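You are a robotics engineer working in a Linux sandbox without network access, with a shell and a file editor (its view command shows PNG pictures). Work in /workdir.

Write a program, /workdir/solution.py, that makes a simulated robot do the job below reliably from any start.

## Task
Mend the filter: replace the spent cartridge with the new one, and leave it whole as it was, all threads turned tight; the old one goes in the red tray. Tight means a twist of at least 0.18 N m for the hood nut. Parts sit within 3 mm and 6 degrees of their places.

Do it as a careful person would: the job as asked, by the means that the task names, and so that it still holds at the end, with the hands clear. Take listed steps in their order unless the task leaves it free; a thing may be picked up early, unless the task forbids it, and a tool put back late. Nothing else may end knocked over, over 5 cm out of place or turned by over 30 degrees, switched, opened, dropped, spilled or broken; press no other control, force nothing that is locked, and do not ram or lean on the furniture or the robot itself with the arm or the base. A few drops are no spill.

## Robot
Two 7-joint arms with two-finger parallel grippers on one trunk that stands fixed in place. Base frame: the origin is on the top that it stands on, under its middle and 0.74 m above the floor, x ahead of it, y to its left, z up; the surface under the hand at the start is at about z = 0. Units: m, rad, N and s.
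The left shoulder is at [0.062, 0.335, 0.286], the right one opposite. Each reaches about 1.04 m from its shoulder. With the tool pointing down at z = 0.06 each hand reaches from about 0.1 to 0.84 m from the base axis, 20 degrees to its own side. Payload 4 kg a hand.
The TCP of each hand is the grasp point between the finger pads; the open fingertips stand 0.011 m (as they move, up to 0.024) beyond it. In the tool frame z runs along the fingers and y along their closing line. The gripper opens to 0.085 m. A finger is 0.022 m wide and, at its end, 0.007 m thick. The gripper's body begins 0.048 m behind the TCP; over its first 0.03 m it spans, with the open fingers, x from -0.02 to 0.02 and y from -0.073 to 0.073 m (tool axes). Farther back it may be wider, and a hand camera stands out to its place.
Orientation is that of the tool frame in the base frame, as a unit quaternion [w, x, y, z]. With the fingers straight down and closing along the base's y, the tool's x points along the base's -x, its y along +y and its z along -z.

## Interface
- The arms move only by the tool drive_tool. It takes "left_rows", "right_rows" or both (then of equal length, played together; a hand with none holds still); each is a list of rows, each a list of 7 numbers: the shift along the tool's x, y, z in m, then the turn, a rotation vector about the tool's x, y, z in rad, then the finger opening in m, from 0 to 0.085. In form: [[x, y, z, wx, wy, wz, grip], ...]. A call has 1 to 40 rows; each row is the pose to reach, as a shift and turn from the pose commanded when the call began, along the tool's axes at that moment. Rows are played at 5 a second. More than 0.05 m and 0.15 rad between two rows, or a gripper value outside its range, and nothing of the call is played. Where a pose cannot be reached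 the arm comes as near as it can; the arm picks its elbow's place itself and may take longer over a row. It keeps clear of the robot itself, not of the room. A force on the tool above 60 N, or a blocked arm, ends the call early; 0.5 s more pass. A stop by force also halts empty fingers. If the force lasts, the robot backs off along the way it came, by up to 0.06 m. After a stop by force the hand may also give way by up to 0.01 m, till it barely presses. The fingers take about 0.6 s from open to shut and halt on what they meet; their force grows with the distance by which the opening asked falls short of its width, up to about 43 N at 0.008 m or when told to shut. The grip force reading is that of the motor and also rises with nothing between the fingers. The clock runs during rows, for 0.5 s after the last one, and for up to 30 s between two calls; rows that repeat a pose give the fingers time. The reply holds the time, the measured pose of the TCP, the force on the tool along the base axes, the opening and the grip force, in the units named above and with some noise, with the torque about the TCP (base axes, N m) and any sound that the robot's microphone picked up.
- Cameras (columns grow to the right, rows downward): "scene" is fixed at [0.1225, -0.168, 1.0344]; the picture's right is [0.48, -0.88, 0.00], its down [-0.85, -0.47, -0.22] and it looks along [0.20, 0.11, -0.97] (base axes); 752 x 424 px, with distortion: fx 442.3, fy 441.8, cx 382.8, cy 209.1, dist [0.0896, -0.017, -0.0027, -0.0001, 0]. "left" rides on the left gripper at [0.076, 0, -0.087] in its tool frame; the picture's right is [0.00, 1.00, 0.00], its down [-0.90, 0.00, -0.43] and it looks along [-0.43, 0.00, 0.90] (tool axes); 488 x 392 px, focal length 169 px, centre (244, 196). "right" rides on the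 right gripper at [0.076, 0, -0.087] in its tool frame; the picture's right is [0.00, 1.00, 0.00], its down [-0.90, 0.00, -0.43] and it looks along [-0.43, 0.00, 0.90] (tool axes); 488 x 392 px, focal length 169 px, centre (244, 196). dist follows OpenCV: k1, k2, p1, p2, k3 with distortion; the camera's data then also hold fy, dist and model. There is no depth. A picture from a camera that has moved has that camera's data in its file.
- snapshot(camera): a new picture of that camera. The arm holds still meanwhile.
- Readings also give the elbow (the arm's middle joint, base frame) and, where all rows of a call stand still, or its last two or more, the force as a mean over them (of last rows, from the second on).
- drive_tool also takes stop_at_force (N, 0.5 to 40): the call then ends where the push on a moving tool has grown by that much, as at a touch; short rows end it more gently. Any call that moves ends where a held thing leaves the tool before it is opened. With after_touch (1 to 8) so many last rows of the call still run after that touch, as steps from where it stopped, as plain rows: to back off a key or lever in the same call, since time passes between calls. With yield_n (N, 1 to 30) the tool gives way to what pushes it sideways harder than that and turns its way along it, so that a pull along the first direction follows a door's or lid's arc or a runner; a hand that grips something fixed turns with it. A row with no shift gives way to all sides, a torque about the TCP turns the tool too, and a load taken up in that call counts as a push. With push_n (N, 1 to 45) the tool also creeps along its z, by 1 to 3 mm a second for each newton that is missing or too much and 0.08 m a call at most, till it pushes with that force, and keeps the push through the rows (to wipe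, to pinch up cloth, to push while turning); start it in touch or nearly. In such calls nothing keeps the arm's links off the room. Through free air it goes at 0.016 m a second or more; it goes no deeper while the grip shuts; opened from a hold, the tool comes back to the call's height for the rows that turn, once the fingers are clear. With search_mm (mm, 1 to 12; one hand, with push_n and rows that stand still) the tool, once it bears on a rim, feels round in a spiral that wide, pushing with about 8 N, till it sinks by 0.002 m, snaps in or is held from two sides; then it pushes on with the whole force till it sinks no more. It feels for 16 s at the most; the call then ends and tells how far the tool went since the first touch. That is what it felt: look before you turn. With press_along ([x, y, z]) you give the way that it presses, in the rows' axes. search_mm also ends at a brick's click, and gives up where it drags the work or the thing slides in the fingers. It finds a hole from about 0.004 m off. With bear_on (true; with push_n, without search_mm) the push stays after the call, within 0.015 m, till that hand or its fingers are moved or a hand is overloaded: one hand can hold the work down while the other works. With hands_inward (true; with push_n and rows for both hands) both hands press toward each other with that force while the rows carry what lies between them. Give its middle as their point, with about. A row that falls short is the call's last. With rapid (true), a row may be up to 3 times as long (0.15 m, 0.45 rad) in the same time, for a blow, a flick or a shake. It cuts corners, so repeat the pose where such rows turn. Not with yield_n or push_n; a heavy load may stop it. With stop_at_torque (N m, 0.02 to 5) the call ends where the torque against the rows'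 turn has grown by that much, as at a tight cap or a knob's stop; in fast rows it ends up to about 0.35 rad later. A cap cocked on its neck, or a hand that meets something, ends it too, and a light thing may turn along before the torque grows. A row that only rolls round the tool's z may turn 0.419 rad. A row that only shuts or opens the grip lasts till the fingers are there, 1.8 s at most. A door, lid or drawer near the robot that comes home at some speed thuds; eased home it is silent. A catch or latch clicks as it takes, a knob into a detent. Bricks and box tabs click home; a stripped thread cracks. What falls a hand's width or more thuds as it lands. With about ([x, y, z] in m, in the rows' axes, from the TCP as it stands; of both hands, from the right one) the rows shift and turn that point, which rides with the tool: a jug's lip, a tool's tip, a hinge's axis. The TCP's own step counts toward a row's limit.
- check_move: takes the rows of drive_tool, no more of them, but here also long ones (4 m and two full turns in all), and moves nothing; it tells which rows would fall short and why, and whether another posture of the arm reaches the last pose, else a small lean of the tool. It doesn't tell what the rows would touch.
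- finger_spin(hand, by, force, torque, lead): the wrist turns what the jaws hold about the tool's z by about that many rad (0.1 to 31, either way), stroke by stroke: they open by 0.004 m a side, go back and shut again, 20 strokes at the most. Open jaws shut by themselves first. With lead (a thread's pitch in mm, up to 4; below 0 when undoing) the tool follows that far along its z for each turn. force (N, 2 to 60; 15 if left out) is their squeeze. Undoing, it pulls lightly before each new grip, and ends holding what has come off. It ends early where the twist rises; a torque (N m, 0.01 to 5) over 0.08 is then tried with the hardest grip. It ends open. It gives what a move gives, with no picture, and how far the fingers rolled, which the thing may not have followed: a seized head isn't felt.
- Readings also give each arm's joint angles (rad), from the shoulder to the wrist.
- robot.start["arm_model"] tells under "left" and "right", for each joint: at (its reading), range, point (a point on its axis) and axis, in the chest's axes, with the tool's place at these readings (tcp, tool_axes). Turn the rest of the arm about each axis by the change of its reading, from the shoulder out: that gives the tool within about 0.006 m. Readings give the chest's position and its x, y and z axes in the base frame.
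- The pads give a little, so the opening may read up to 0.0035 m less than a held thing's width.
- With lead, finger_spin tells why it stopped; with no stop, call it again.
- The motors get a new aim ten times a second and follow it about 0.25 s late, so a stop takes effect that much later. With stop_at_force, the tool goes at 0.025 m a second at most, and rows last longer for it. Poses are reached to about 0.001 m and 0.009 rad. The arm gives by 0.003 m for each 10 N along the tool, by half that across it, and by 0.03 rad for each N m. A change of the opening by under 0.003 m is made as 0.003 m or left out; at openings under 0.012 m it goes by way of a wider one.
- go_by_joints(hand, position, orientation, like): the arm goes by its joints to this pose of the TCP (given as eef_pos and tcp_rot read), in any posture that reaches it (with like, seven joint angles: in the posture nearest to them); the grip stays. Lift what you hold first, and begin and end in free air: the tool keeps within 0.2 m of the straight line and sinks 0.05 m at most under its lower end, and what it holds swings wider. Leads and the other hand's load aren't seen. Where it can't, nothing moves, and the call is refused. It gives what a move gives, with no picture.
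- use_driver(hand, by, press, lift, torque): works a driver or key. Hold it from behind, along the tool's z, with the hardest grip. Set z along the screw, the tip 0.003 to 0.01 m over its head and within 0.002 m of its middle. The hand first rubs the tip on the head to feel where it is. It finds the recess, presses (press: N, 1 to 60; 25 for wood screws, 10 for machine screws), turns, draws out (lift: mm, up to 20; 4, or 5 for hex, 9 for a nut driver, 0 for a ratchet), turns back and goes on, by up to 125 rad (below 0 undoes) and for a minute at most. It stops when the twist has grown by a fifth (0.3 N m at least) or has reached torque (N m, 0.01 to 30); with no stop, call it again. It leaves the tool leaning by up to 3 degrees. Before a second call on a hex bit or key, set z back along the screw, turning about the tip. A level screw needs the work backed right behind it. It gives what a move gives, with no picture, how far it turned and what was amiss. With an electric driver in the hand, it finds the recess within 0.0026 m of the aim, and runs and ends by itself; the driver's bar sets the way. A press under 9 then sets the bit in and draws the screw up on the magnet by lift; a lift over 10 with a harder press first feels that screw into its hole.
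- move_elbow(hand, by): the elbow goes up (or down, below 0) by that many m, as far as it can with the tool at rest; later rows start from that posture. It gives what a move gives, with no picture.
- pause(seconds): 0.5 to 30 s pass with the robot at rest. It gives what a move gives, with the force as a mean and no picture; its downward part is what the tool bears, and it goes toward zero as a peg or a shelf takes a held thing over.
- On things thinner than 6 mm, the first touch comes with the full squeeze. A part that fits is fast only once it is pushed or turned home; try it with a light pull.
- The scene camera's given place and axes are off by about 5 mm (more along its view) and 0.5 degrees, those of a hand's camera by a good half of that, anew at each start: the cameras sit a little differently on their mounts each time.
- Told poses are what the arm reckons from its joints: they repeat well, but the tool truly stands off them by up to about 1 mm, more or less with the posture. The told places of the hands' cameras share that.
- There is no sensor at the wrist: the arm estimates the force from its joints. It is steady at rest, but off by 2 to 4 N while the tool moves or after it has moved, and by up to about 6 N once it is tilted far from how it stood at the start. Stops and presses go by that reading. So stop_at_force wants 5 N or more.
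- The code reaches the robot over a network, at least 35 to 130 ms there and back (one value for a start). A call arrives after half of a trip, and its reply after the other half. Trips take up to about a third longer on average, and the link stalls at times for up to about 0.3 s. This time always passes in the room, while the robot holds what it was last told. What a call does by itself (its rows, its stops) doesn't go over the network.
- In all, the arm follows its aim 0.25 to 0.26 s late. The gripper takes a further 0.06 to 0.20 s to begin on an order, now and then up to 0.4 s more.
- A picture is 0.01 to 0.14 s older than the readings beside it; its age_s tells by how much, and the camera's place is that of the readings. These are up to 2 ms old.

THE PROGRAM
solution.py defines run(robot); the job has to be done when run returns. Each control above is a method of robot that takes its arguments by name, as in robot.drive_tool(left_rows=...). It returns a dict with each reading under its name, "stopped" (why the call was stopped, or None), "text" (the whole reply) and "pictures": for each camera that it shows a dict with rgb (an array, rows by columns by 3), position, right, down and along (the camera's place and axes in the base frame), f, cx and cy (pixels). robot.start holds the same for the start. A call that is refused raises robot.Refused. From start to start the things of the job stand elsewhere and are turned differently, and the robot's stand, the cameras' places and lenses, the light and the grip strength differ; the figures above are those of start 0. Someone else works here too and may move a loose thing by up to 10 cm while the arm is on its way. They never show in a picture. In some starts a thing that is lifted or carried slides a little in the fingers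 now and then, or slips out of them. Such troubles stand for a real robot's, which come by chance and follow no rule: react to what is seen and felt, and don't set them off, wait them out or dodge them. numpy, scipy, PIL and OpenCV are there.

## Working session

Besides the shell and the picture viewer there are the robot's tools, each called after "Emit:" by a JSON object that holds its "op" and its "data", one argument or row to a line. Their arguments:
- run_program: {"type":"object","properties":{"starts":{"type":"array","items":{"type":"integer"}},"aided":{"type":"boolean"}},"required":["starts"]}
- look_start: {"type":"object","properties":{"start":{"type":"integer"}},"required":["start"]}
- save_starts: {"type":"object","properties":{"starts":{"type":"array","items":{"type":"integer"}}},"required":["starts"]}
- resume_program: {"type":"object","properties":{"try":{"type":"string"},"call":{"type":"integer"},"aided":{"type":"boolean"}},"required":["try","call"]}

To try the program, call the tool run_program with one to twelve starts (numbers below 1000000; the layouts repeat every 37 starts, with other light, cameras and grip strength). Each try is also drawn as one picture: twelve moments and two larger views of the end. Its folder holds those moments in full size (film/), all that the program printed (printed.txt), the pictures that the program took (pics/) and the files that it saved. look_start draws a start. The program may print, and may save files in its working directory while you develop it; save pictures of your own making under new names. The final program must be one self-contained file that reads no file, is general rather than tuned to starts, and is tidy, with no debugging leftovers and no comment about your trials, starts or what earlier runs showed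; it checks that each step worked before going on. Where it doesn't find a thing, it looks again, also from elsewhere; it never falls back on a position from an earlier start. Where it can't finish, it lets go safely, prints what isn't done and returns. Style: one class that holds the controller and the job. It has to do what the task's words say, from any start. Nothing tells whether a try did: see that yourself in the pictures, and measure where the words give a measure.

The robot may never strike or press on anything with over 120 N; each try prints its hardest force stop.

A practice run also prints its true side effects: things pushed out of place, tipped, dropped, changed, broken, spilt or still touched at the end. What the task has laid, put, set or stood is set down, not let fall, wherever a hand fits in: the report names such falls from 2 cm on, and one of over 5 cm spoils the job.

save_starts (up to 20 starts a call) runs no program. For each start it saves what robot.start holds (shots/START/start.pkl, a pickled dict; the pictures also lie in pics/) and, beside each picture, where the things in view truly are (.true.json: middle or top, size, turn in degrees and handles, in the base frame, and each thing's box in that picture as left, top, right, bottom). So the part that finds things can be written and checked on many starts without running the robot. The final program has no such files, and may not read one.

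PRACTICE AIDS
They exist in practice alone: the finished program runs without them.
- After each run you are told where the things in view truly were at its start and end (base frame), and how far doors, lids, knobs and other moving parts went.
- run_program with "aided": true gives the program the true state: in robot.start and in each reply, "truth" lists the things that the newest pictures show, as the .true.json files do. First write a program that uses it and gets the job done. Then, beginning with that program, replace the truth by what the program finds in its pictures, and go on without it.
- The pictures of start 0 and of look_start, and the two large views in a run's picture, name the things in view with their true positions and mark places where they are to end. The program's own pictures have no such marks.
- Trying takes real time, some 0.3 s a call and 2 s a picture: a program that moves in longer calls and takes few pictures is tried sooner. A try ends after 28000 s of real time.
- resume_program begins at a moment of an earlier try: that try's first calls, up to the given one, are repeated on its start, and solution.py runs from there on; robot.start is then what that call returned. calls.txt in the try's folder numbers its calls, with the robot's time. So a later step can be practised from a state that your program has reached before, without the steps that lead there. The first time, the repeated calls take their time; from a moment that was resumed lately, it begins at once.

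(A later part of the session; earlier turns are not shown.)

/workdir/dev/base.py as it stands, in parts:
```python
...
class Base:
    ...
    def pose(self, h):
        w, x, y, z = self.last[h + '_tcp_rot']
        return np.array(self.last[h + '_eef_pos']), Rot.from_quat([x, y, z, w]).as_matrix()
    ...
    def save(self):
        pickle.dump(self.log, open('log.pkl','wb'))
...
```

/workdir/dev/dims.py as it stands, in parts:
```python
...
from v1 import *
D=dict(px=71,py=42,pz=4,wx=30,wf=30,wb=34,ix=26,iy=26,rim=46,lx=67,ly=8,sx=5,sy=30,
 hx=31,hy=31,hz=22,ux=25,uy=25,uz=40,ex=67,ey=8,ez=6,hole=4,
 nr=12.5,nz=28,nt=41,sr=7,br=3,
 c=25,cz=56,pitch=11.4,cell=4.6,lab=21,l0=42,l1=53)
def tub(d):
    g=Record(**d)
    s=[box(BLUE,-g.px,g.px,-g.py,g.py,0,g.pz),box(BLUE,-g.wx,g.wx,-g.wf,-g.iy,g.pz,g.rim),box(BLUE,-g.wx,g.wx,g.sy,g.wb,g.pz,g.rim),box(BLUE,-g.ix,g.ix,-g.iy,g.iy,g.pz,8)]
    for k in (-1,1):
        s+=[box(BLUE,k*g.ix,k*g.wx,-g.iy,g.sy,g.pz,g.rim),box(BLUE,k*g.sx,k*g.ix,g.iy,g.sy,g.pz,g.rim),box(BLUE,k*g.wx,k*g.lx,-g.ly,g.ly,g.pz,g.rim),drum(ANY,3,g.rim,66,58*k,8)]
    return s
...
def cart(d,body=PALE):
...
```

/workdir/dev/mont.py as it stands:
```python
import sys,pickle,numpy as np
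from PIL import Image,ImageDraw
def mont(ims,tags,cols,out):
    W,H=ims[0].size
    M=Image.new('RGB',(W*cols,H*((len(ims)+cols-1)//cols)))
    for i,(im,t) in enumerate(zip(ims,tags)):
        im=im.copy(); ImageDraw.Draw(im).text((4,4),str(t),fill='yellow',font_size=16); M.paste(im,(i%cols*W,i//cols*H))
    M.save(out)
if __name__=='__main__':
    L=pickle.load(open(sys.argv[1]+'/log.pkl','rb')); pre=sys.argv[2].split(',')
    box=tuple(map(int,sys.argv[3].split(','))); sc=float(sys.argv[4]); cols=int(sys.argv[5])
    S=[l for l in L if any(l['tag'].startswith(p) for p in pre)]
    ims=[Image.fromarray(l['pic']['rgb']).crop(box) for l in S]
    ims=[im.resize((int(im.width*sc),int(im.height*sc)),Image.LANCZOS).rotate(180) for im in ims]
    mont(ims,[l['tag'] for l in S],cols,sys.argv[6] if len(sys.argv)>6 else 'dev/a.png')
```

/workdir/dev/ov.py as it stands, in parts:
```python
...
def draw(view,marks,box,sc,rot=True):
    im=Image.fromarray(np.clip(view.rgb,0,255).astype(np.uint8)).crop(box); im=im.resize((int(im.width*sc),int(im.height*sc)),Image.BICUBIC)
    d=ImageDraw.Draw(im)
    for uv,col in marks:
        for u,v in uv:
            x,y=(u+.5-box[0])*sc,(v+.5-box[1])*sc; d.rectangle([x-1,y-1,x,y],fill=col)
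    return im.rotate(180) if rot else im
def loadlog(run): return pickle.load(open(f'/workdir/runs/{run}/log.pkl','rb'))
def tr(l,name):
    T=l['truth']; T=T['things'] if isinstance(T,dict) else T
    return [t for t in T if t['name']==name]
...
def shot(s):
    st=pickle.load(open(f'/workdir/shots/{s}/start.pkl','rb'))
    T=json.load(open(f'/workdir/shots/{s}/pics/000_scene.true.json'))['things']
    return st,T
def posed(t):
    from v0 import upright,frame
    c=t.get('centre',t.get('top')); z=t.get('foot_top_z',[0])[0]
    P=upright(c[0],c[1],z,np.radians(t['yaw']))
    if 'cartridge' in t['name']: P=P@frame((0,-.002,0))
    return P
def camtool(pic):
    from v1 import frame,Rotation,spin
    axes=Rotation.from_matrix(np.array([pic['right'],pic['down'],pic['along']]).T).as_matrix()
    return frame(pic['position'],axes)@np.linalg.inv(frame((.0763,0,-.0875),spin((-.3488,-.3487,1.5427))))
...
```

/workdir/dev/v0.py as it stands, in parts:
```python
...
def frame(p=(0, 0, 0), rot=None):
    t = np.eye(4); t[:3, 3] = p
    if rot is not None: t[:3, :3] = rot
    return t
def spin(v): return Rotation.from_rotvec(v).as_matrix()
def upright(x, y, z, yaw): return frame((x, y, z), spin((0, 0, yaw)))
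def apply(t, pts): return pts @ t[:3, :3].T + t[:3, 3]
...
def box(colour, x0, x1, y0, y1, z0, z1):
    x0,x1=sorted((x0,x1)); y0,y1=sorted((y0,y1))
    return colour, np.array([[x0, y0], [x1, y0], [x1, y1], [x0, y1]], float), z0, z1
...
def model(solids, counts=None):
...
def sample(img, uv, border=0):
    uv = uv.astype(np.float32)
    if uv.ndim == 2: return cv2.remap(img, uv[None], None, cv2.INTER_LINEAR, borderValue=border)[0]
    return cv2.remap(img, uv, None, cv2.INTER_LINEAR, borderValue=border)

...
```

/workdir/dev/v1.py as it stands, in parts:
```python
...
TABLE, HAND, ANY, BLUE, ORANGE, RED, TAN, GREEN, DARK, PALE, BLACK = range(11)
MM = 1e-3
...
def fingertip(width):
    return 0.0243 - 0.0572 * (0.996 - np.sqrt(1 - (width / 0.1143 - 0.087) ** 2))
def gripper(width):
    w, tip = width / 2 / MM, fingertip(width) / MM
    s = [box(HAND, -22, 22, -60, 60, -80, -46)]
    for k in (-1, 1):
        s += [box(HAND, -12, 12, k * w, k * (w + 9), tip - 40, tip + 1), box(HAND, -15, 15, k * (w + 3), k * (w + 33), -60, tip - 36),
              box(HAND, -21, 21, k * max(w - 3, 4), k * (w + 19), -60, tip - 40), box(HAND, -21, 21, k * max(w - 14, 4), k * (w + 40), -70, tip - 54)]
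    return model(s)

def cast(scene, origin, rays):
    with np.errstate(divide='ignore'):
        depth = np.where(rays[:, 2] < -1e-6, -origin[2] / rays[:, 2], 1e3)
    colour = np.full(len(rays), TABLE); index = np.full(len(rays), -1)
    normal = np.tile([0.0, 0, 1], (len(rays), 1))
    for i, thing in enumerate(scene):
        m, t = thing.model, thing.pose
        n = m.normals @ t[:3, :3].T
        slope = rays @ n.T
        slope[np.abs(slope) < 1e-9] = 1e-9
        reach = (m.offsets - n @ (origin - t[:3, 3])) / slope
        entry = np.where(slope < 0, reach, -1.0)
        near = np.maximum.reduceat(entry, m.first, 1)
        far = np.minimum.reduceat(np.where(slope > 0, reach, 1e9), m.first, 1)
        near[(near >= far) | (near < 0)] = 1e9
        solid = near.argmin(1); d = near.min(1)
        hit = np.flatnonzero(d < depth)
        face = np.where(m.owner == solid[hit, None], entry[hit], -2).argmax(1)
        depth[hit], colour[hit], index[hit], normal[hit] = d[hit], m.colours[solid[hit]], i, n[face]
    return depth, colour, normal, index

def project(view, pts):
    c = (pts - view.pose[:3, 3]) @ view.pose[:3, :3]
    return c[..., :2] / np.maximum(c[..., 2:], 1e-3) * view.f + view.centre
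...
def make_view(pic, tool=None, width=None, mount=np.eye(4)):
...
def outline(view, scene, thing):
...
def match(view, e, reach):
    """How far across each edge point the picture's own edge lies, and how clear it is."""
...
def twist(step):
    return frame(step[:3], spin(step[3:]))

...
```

View /workdir/dev/a.png

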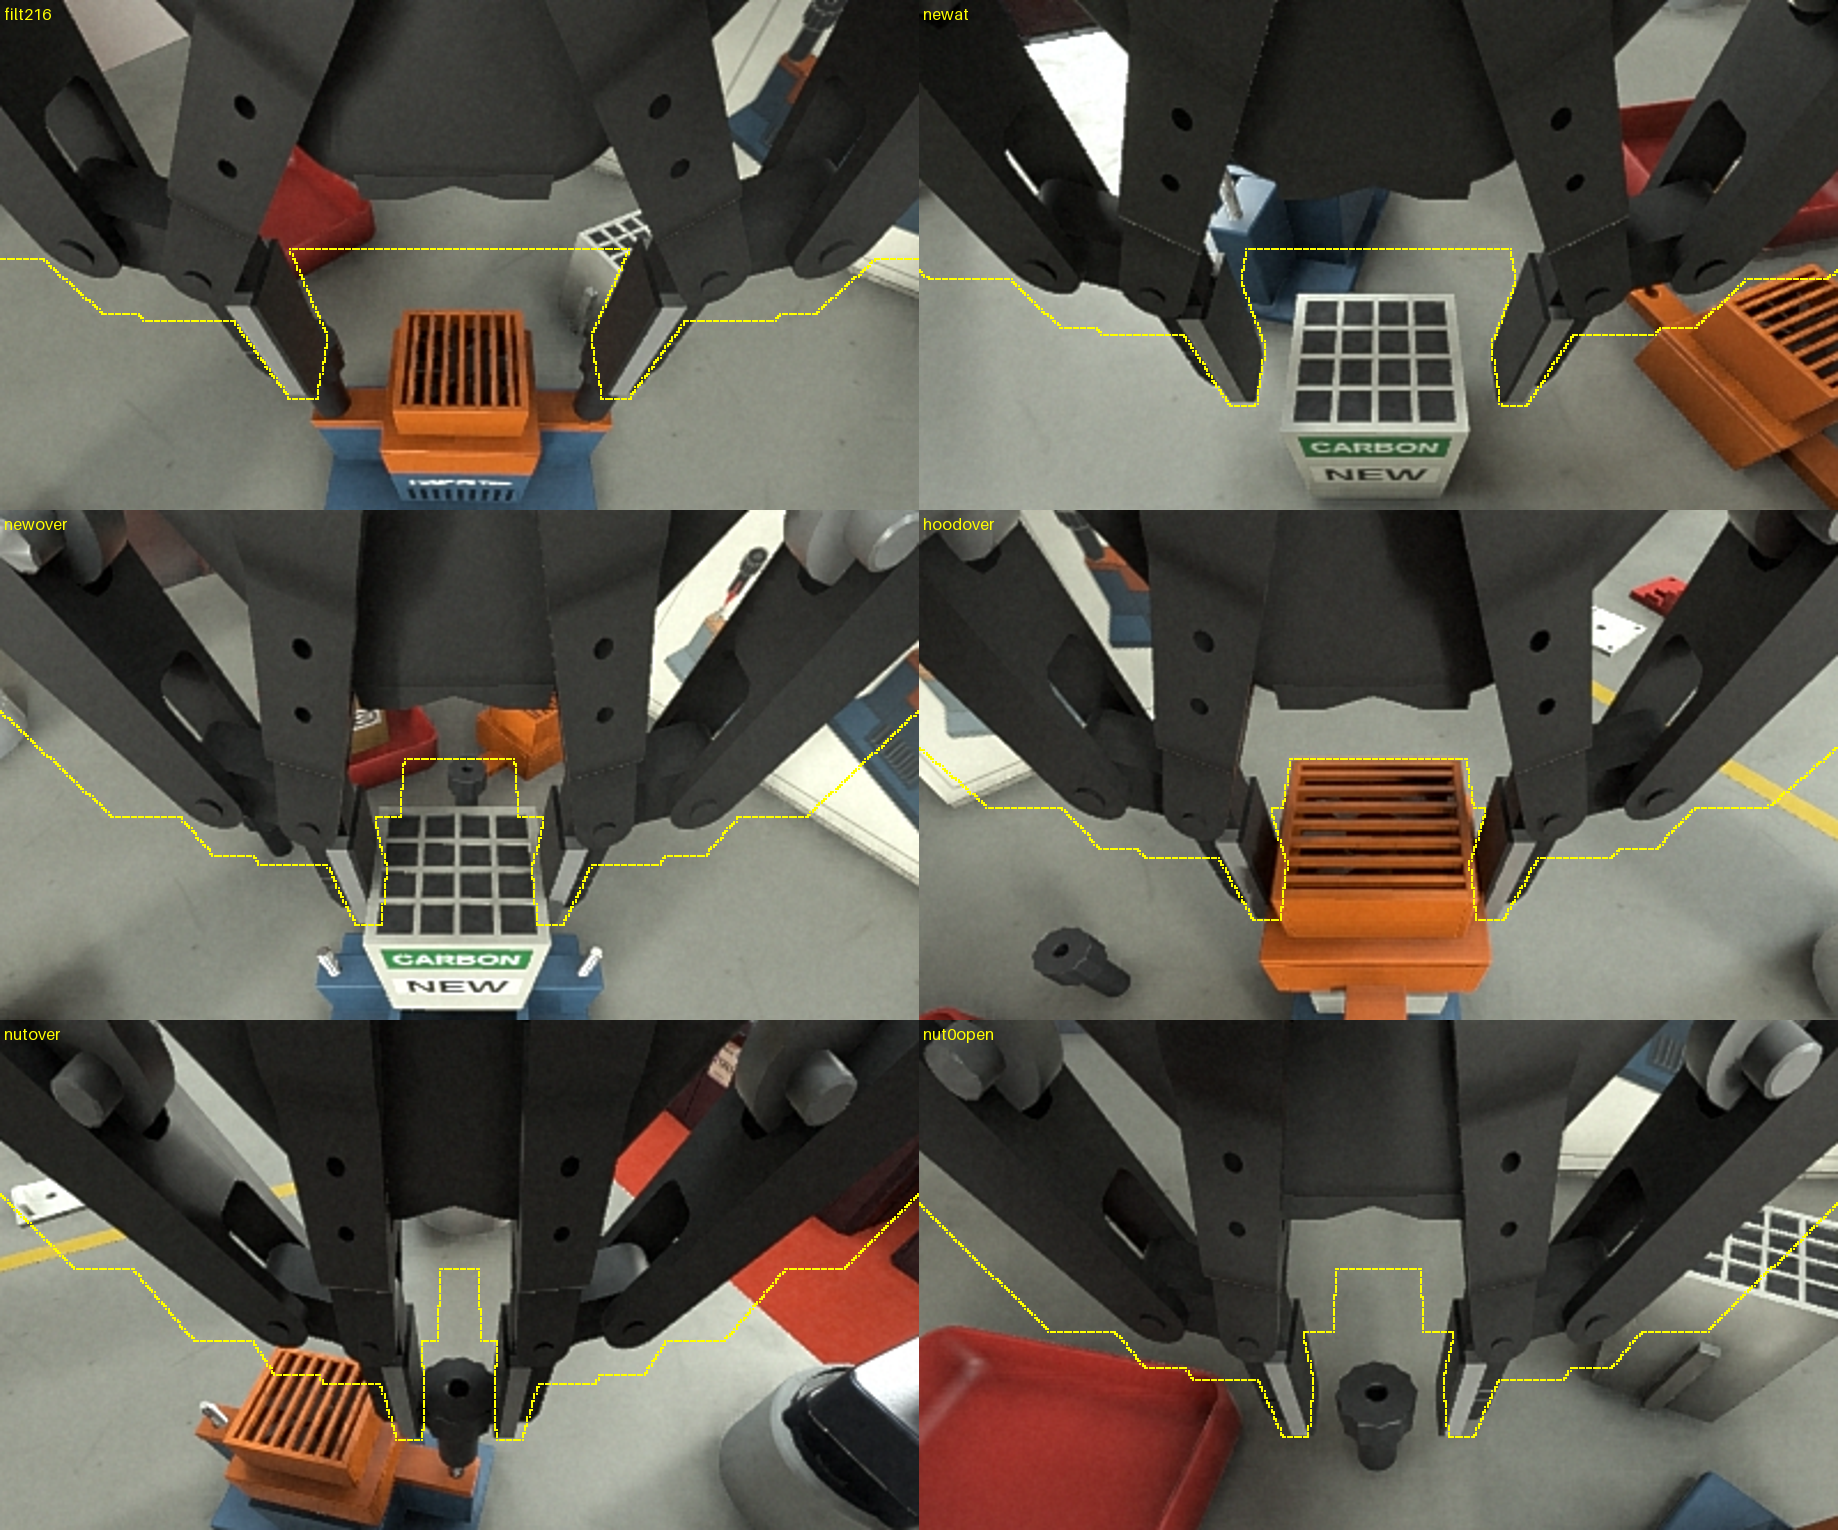

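```bash
cd /workdir/dev; python3 - <<'E'
import re
s=open('v1.py').read()
a=s.index('def gripper'); b=s.index('def cast')
s=s[:a]+'''def gripper(width):
    w, tip = width / 2 / MM, fingertip(width) / MM
    s = [box(HAND, -21, 21, -60, 60, -80, -54)]
    for k in (-1, 1):
        s += [box(HAND, -12, 12, k * w, k * (w + 14), tip - 40, tip + 1), box(HAND, -15, 15, k * (w + 3), k * (w + 33), -60, tip - 38),
              box(HAND, -20, 20, k * max(w - 3, 4), k * (w + 17), -60, tip - 42), box(HAND, -20, 20, k * w * 0.75, k * (w + 38), -70, tip - 56)]
    return model(s)

'''+s[b:]
open('v1.py','w').write(s)
E
cat > t4.py <<'E'
from ov import *
from dims import *
from scipy.optimize import least_squares
import sys,json,os
if os.path.exists('D.json'): D.update(json.load(open('D.json')))
B=dict(tub=tub,hood=hood,nut=nut,new=cart,old=lambda d:cart(d,TAN))
NM=dict(tub='filter tub',hood='fan hood',nut='hood nut',new='new cartridge',old='spent cartridge')
sets=[('004_start0',('filt','cart'),('tub','hood','nut','new')),('008_start0',('empty',),('tub','nut','hood','new')),('008_start0',('open','parked'),('tub','old','hood','nut','new')),('007_start0',('nonuts',),('tub','hood','nut','new'))]
G=[]
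for run,pre,names in sets:
    L=[l for l in loadlog(run) if l['tag'].startswith(pre)]
    things=[Record(name=n,pose=posed(t)) for n in names for t in tr(L[len(L)//2],NM[n])]
    for t in things: t.true=t.pose.copy()
    G.append(([make_view(l['pic'],camtool(l['pic']),.085) for l in L],things,[l['tag'] for l in L]))
keys=[k for k in D if k not in('hole','l0','l1','lab','sy','sx')]
mount=np.zeros(6)
allv=[v for g in G for v in g[0]]; allt=[t for g in G for t in g[1]]
voff=np.zeros((len(allv),3)); toff=np.zeros((len(allt),3)); fs=0
for it,reach in enumerate((4,3,2,1.5,1.5,1.5)):
    M={n:model(B[n](D)) for n in B}
    for t in allt: t.model=M[t.name]
    C=[]
    for views,things,_ in G:
        for v in views:
            for t in things:
                if np.linalg.norm(t.pose[:2,3]-v.hand[0].pose[:2,3])>.13: continue
                e=outline(v,things,t)
                if len(e.idx)<10: continue
                gap,cl=match(v,e,reach); k=cl>.1
                C.append(([i for i,x in enumerate(allv) if x is v][0],[i for i,x in enumerate(allt) if x is t][0],e.idx[k],e.uv[k]+gap[k,None]*e.n[k],e.n[k],np.sqrt(cl*e.w)[k]))
    cache={}
    def setp(x):
        d=dict(D); d.update(zip(keys,x[:len(keys)])); x=x[len(keys):]
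        kk=tuple(d.values())
        if kk not in cache: cache[kk]={n:model(B[n](d),M[n].counts).points for n in B}
        mt,x=x[:7],x[7:]; vo=x[:3*len(allv)].reshape(-1,3); to=x[3*len(allv):].reshape(-1,3)
        for v,o in zip(allv,vo): v.pose=frame(o*MM)@v.told@twist(mt[:6]*MM); v.f=np.ones(2)*169.2*(1+mt[6]*MM)
        for t,o in zip(allt,to): t.pose=t.true@upright(o[0]*MM,o[1]*MM,0,o[2]*.01)
        return d,cache[kk],mt,vo,to
    def res(x):
        d,P,mt,vo,to=setp(x)
        r=[((project(allv[i],apply(allt[j].pose,P[allt[j].name][idx]))-uv)*n).sum(1)*w for i,j,idx,uv,n,w in C]
        r=np.concatenate(r); s=reach*.25
        r=np.sign(r)*s*np.sqrt(np.log1p((r/s)**2))
        return np.r_[r,vo.ravel()/.4*1.0,(x[:len(keys)]-D0)*np.array([30 if k in('rim','cz','nt','uz') else .3 for k in keys]),mt[6]*(10 if len(sys.argv)<2 else 0.01),to.ravel()*.02]
    if it==0: D0=np.array([D[k] for k in keys],float); x=np.r_[D0,np.zeros(7),voff.ravel(),toff.ravel()]
    x=least_squares(res,x,diff_step=None,max_nfev=3,x_scale=1).x
    d,P,mt,vo,to=setp(x); D.update(d)
    print(it,len(res(x)),np.sqrt((res(x)**2).mean()).round(3),mt.round(2))
print({k:round(float(v),2) for k,v in D.items()})
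print(vo.round(2).T); print([(t.name,o.round(2).tolist()) for t,o in zip(allt,to)])
json.dump({k:float(v) for k,v in D.items()},open('D2.json','w')); np.save('mount.npy',mt[:6]*MM)
ims=[];tags=[]
for views,things,tg in G:
    for v,g in zip(views,tg):
        if g in('filt351','filt306','filt396','empty405','open225','cart380'):
            ims.append(draw(v,[(outline(v,things,t).uv,'yellow') for t in things],(164,120,324,290),4)); tags.append(g)
mont(ims,tags,3,'a.png')
E
time python3 t4.py
```

```text
0 19917 0.539 [-0.94  1.01  0.38 -4.69  3.33 -3.    0.  ]
1 20225 0.361 [-1.23  1.53  0.63 -2.49  4.96 -3.25  0.  ]
2 19857 0.279 [-1.35  1.66  0.77 -1.9   5.61 -2.96  0.  ]
3 19738 0.244 [-1.39  1.7   0.87 -1.7   5.83 -2.92  0.  ]
4 19816 0.243 [-1.39  1.7   0.88 -1.71  5.83 -2.92  0.  ]
5 19816 0.243 [-1.38  1.69  0.89 -1.77  5.79 -2.91  0.  ]
{'px': 70.39, 'py': 40.61, 'pz': 8.34, 'wx': 30.96, 'wf': 30.57, 'wb': 34.59, 'ix': 25.98, 'iy': 26.1, 'rim': 46.0, 'lx': 66.57, 'ly': 8.46, 'sx': 5.0, 'sy': 30.0, 'hx': 30.85, 'hy': 30.71, 'hz': 21.82, 'ux': 23.99, 'uy': 23.67, 'uz': 40.01, 'ex': 66.87, 'ey': 8.89, 'ez': 6.01, 'hole': 4.0, 'nr': 12.55, 'nz': 28.84, 'nt': 40.98, 'sr': 7.74, 'br': 3.38, 'c': 25.11, 'cz': 56.0, 'pitch': 11.24, 'cell': 4.66, 'lab': 21.0, 'l0': 42.0, 'l1': 53.0}
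[[-0.36  0.21  0.47  0.13  0.09  0.01  0.2  -0.3  -0.44 -0.18 -0.06 -0.3
   0.28  0.25 -0.01 -0.39  0.17 -0.01 -0.14  0.34  0.05  0.1   0.21 -0.19
  -0.12  0.03 -0.04 -0.21  0.35 -0.14]
 [ 0.13 -0.16 -0.02 -0.11 -0.1   0.05  0.45  0.18 -0.43 -0.43  0.19  0.2
   0.22 -0.16  0.08  0.07  0.04 -0.37 -0.13  0.16  0.16 -0.15 -0.09 -0.09
  -0.02  0.15  0.2  -0.1  -0.02  0.11]
 [-0.07  0.09  0.21 -0.09 -0.14  0.13 -0.28 -0.16  0.35  0.53  0.16 -0.28
  -0.25  0.18 -0.2   0.03  0.27  0.06 -0.07 -0.2   0.17  0.07 -0.19 -0.21
  -0.02 -0.06  0.13  0.01 -0.07 -0.11]]
[('tub', [-0.18, 1.06, -0.87]), ('hood', [-0.39, 0.73, -0.75]), ('nut', [-0.27, 0.87, 3.5]), ('nut', [-0.41, 0.33, 3.08]), ('new', [0.52, 0.07, -0.14]), ('tub', [0.03, 0.98, -0.05]), ('nut', [0.41, -0.2, 9.53]), ('nut', [0.0, -0.0, -0.0]), ('hood', [-0.0, -0.0, 0.0]), ('new', [0.4, -0.29, -0.25]), ('tub', [0.01, 0.65, -0.89]), ('old', [-0.04, 1.16, 0.66]), ('hood', [0.82, 0.59, -0.68]), ('nut', [0.47, -0.04, -3.05]), ('nut', [0.0, -0.0, -0.0]), ('new', [0.43, -0.16, -0.3]), ('tub', [-0.17, 0.7, -1.01]), ('hood', [0.06, 0.53, -0.76]), ('nut', [0.0, 0.0, 0.0]), ('nut', [0.0, 0.0, 0.0]), ('new', [0.0, 0.0, 0.0])]
real	0m31.953s
user	0m40.689s
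sys	0m0.590s
```

View /workdir/dev/a.png

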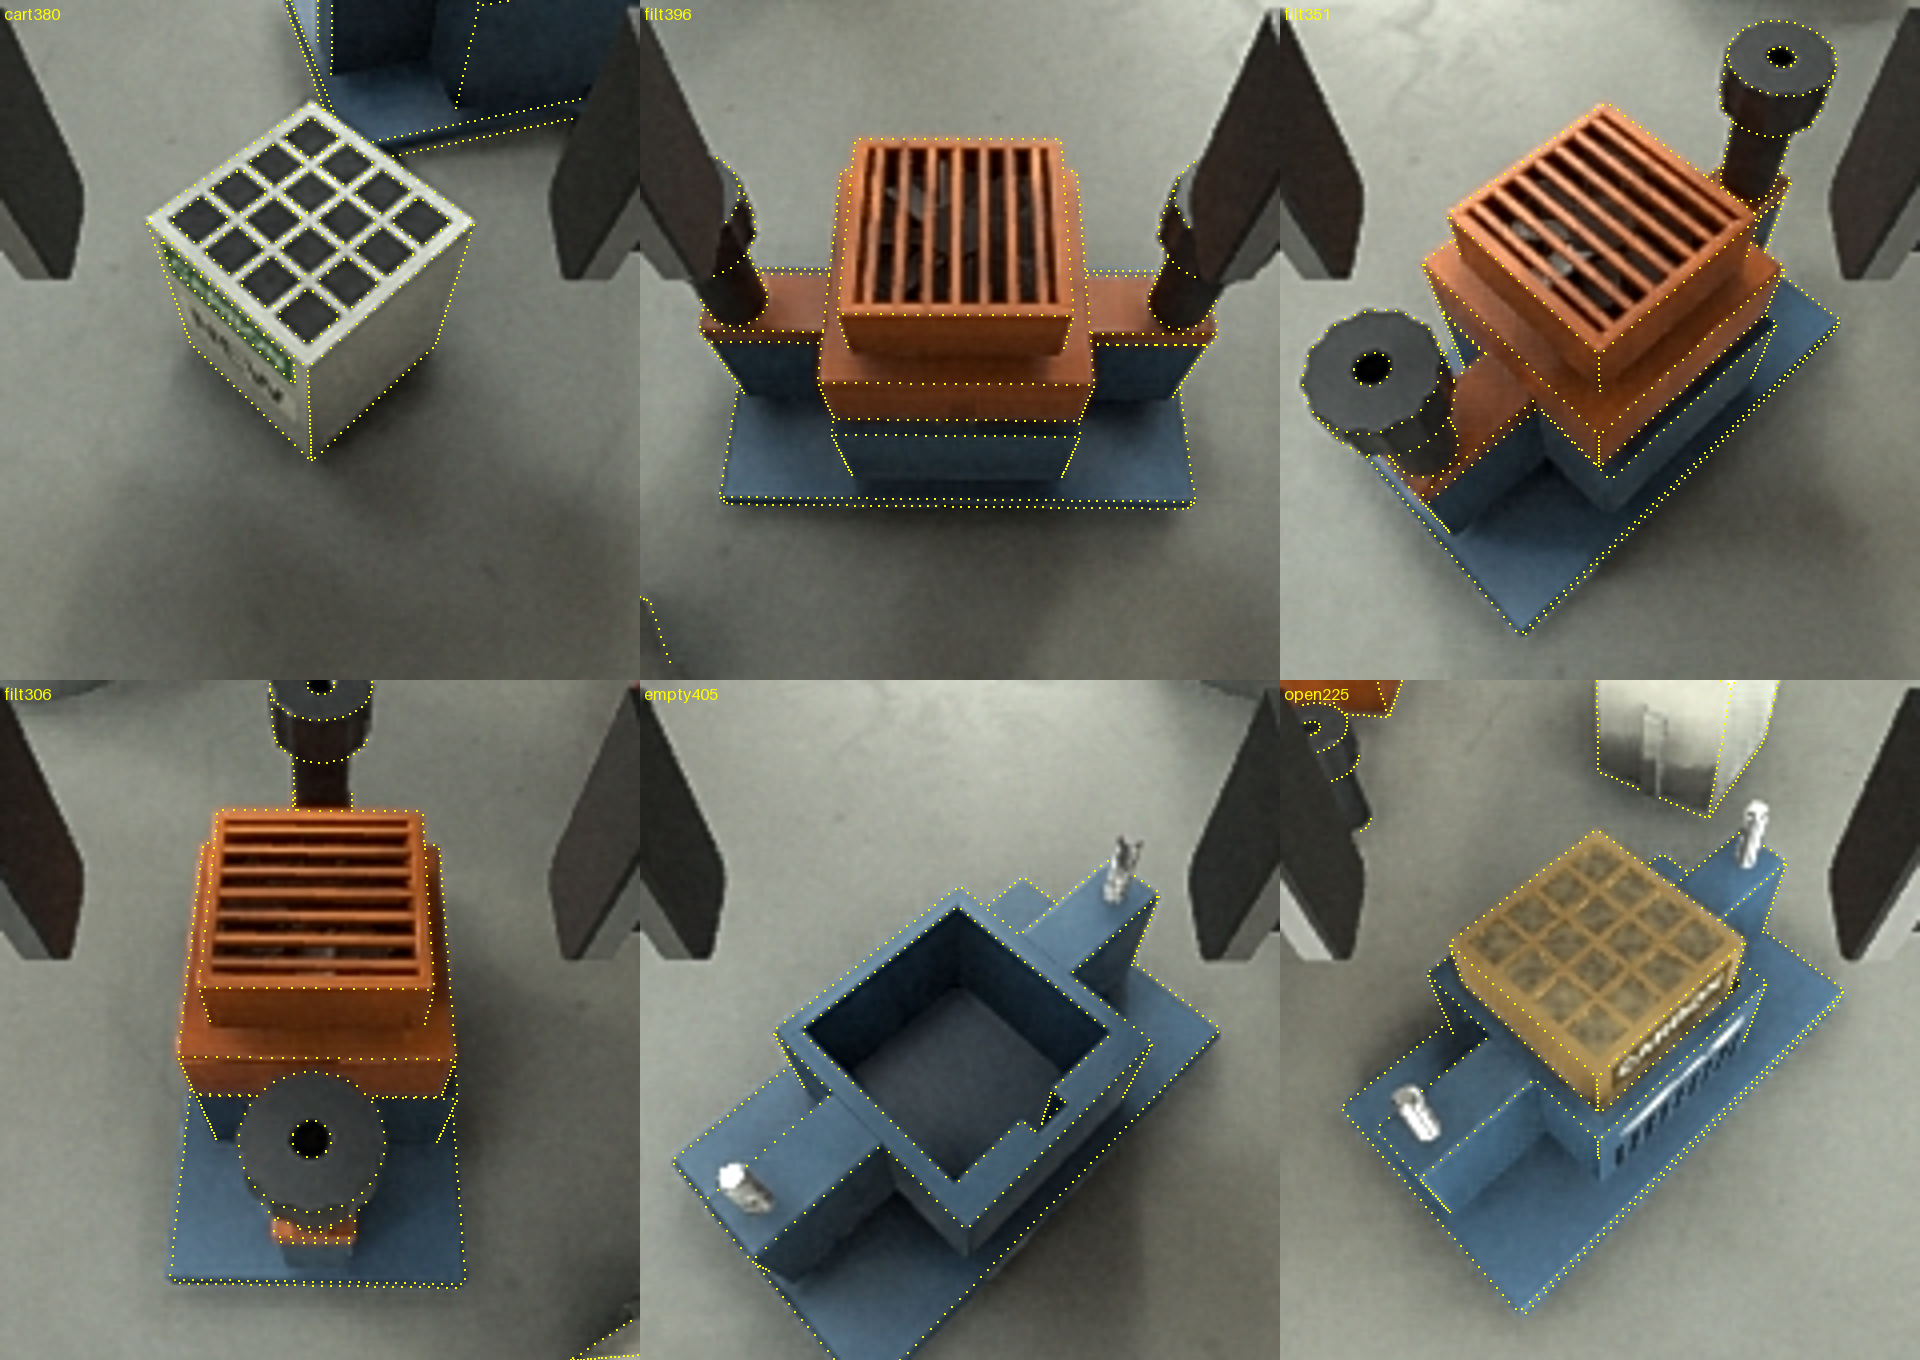

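```bash
cd /workdir/dev; cp D2.json D.json; sed -i 's/box(BLUE,-g.px,g.px,-g.py,g.py,0,g.pz)/box(BLUE,-g.px,g.px,-g.py,g.pb,0,g.pz)/; s/D=dict(px=71,/D=dict(pb=41,px=71,/; s/,box(BLUE,-g.ix,g.ix,-g.iy,g.iy,g.pz,8)//' dims.py; sed -i "s/not in('hole','l0','l1','lab','sy','sx')/not in('hole',)/" t4.py; python3 t4.py | head -7 | tail -2;  python3 t4.py f | head -7 | tail -2
```

```text
5 19844 0.24 [-1.39  1.72  0.87 -1.63  5.83 -2.85  0.  ]
{'pb': 40.92, 'px': 70.39, 'py': 40.31, 'pz': 8.34, 'wx': 30.97, 'wf': 30.45, 'wb': 34.75, 'ix': 25.99, 'iy': 26.12, 'rim': 45.99, 'lx': 66.55, 'ly': 8.51, 'sx': 4.97, 'sy': 31.01, 'hx': 30.85, 'hy': 30.72, 'hz': 21.82, 'ux': 23.99, 'uy': 23.67, 'uz': 40.03, 'ex': 66.87, 'ey': 8.89, 'ez': 6.02, 'hole': 4.0, 'nr': 12.56, 'nz': 28.87, 'nt': 40.96, 'sr': 7.74, 'br': 3.38, 'c': 25.12, 'cz': 56.01, 'pitch': 11.24, 'cell': 4.66, 'lab': 20.95, 'l0': 40.23, 'l1': 53.81}
5 19843 0.24 [-1.38  1.68  0.53 -1.93  5.76 -2.86  2.68]
{'pb': 40.88, 'px': 70.3, 'py': 40.26, 'pz': 8.38, 'wx': 30.95, 'wf': 30.44, 'wb': 34.73, 'ix': 25.98, 'iy': 26.11, 'rim': 45.99, 'lx': 66.51, 'ly': 8.5, 'sx': 4.97, 'sy': 31.0, 'hx': 30.84, 'hy': 30.71, 'hz': 21.83, 'ux': 23.98, 'uy': 23.67, 'uz': 40.03, 'ex': 66.84, 'ey': 8.89, 'ez': 6.0, 'hole': 4.0, 'nr': 12.57, 'nz': 28.9, 'nt': 40.96, 'sr': 7.75, 'br': 3.37, 'c': 25.11, 'cz': 56.01, 'pitch': 11.24, 'cell': 4.66, 'lab': 20.95, 'l0': 40.22, 'l1': 53.8}
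```

```bash
cd /workdir/dev; cat > t5.py <<'E'
from ov import *
from dims import *
ims=[];tags=[]
for s in (0,2,4,10,18,20,33,12,7):
    st,T=shot(s); t=[t for t in T if t['name']=='fume filter leaflet']
    if not t: continue
    t=t[0]; P=upright(*t['centre'][:2],0,np.radians(t['yaw']))@frame((0,-.0965,0),spin((np.radians(70),0,0)))
    v=make_view(st['pictures']['scene'])
    x,y=np.meshgrid(np.arange(-250,250),np.arange(320,-40,-1)); G=np.dstack([x,y,0*x])*MM
    im=Image.fromarray(sample(v.rgb,project(v,apply(P,G))).astype(np.uint8)); d=ImageDraw.Draw(im)
    for xx in range(-210,211,70): d.line([xx+250,320-282,xx+250,320],fill='magenta')
    for yy in (0,50,100,150,200,250,282): d.line([40,320-yy,460,320-yy],fill='cyan')
    ims.append(im); tags.append(s)
mont(ims,tags,3,'a.png')
E
python3 t5.py
```

```text
(no output)
```

View /workdir/dev/a.png

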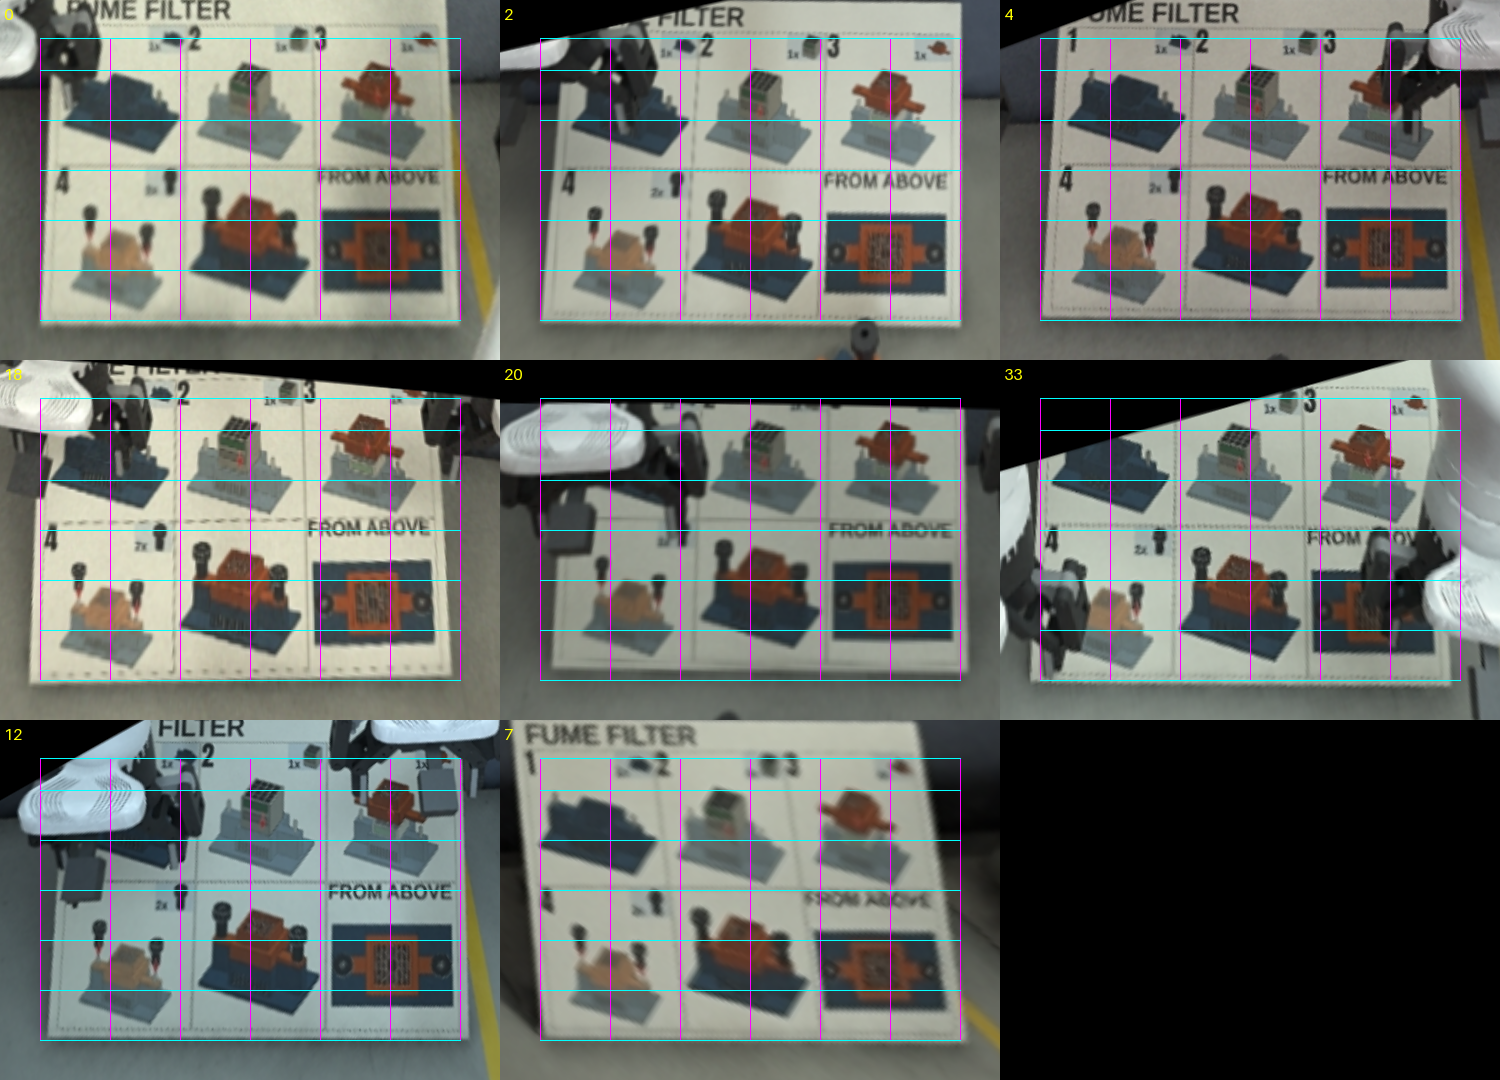

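```bash
cd /workdir/dev; sed -i 's/np.radians(70)/np.radians(55)/; s/(0,50,100,150,200,250,282)/(0,50,100,150,200,250,300,320)/; s/np.arange(320,-40,-1)/np.arange(340,-20,-1)/; s/320-282/20/; s/xx+250,320\]/xx+250,340]/; s/320-yy/340-yy/g; s/(0,2,4,10,18,20,33,12,7)/(0,2,4,15,11,7)/' t5.py; python3 t5.py
```

```text
(no output)
```

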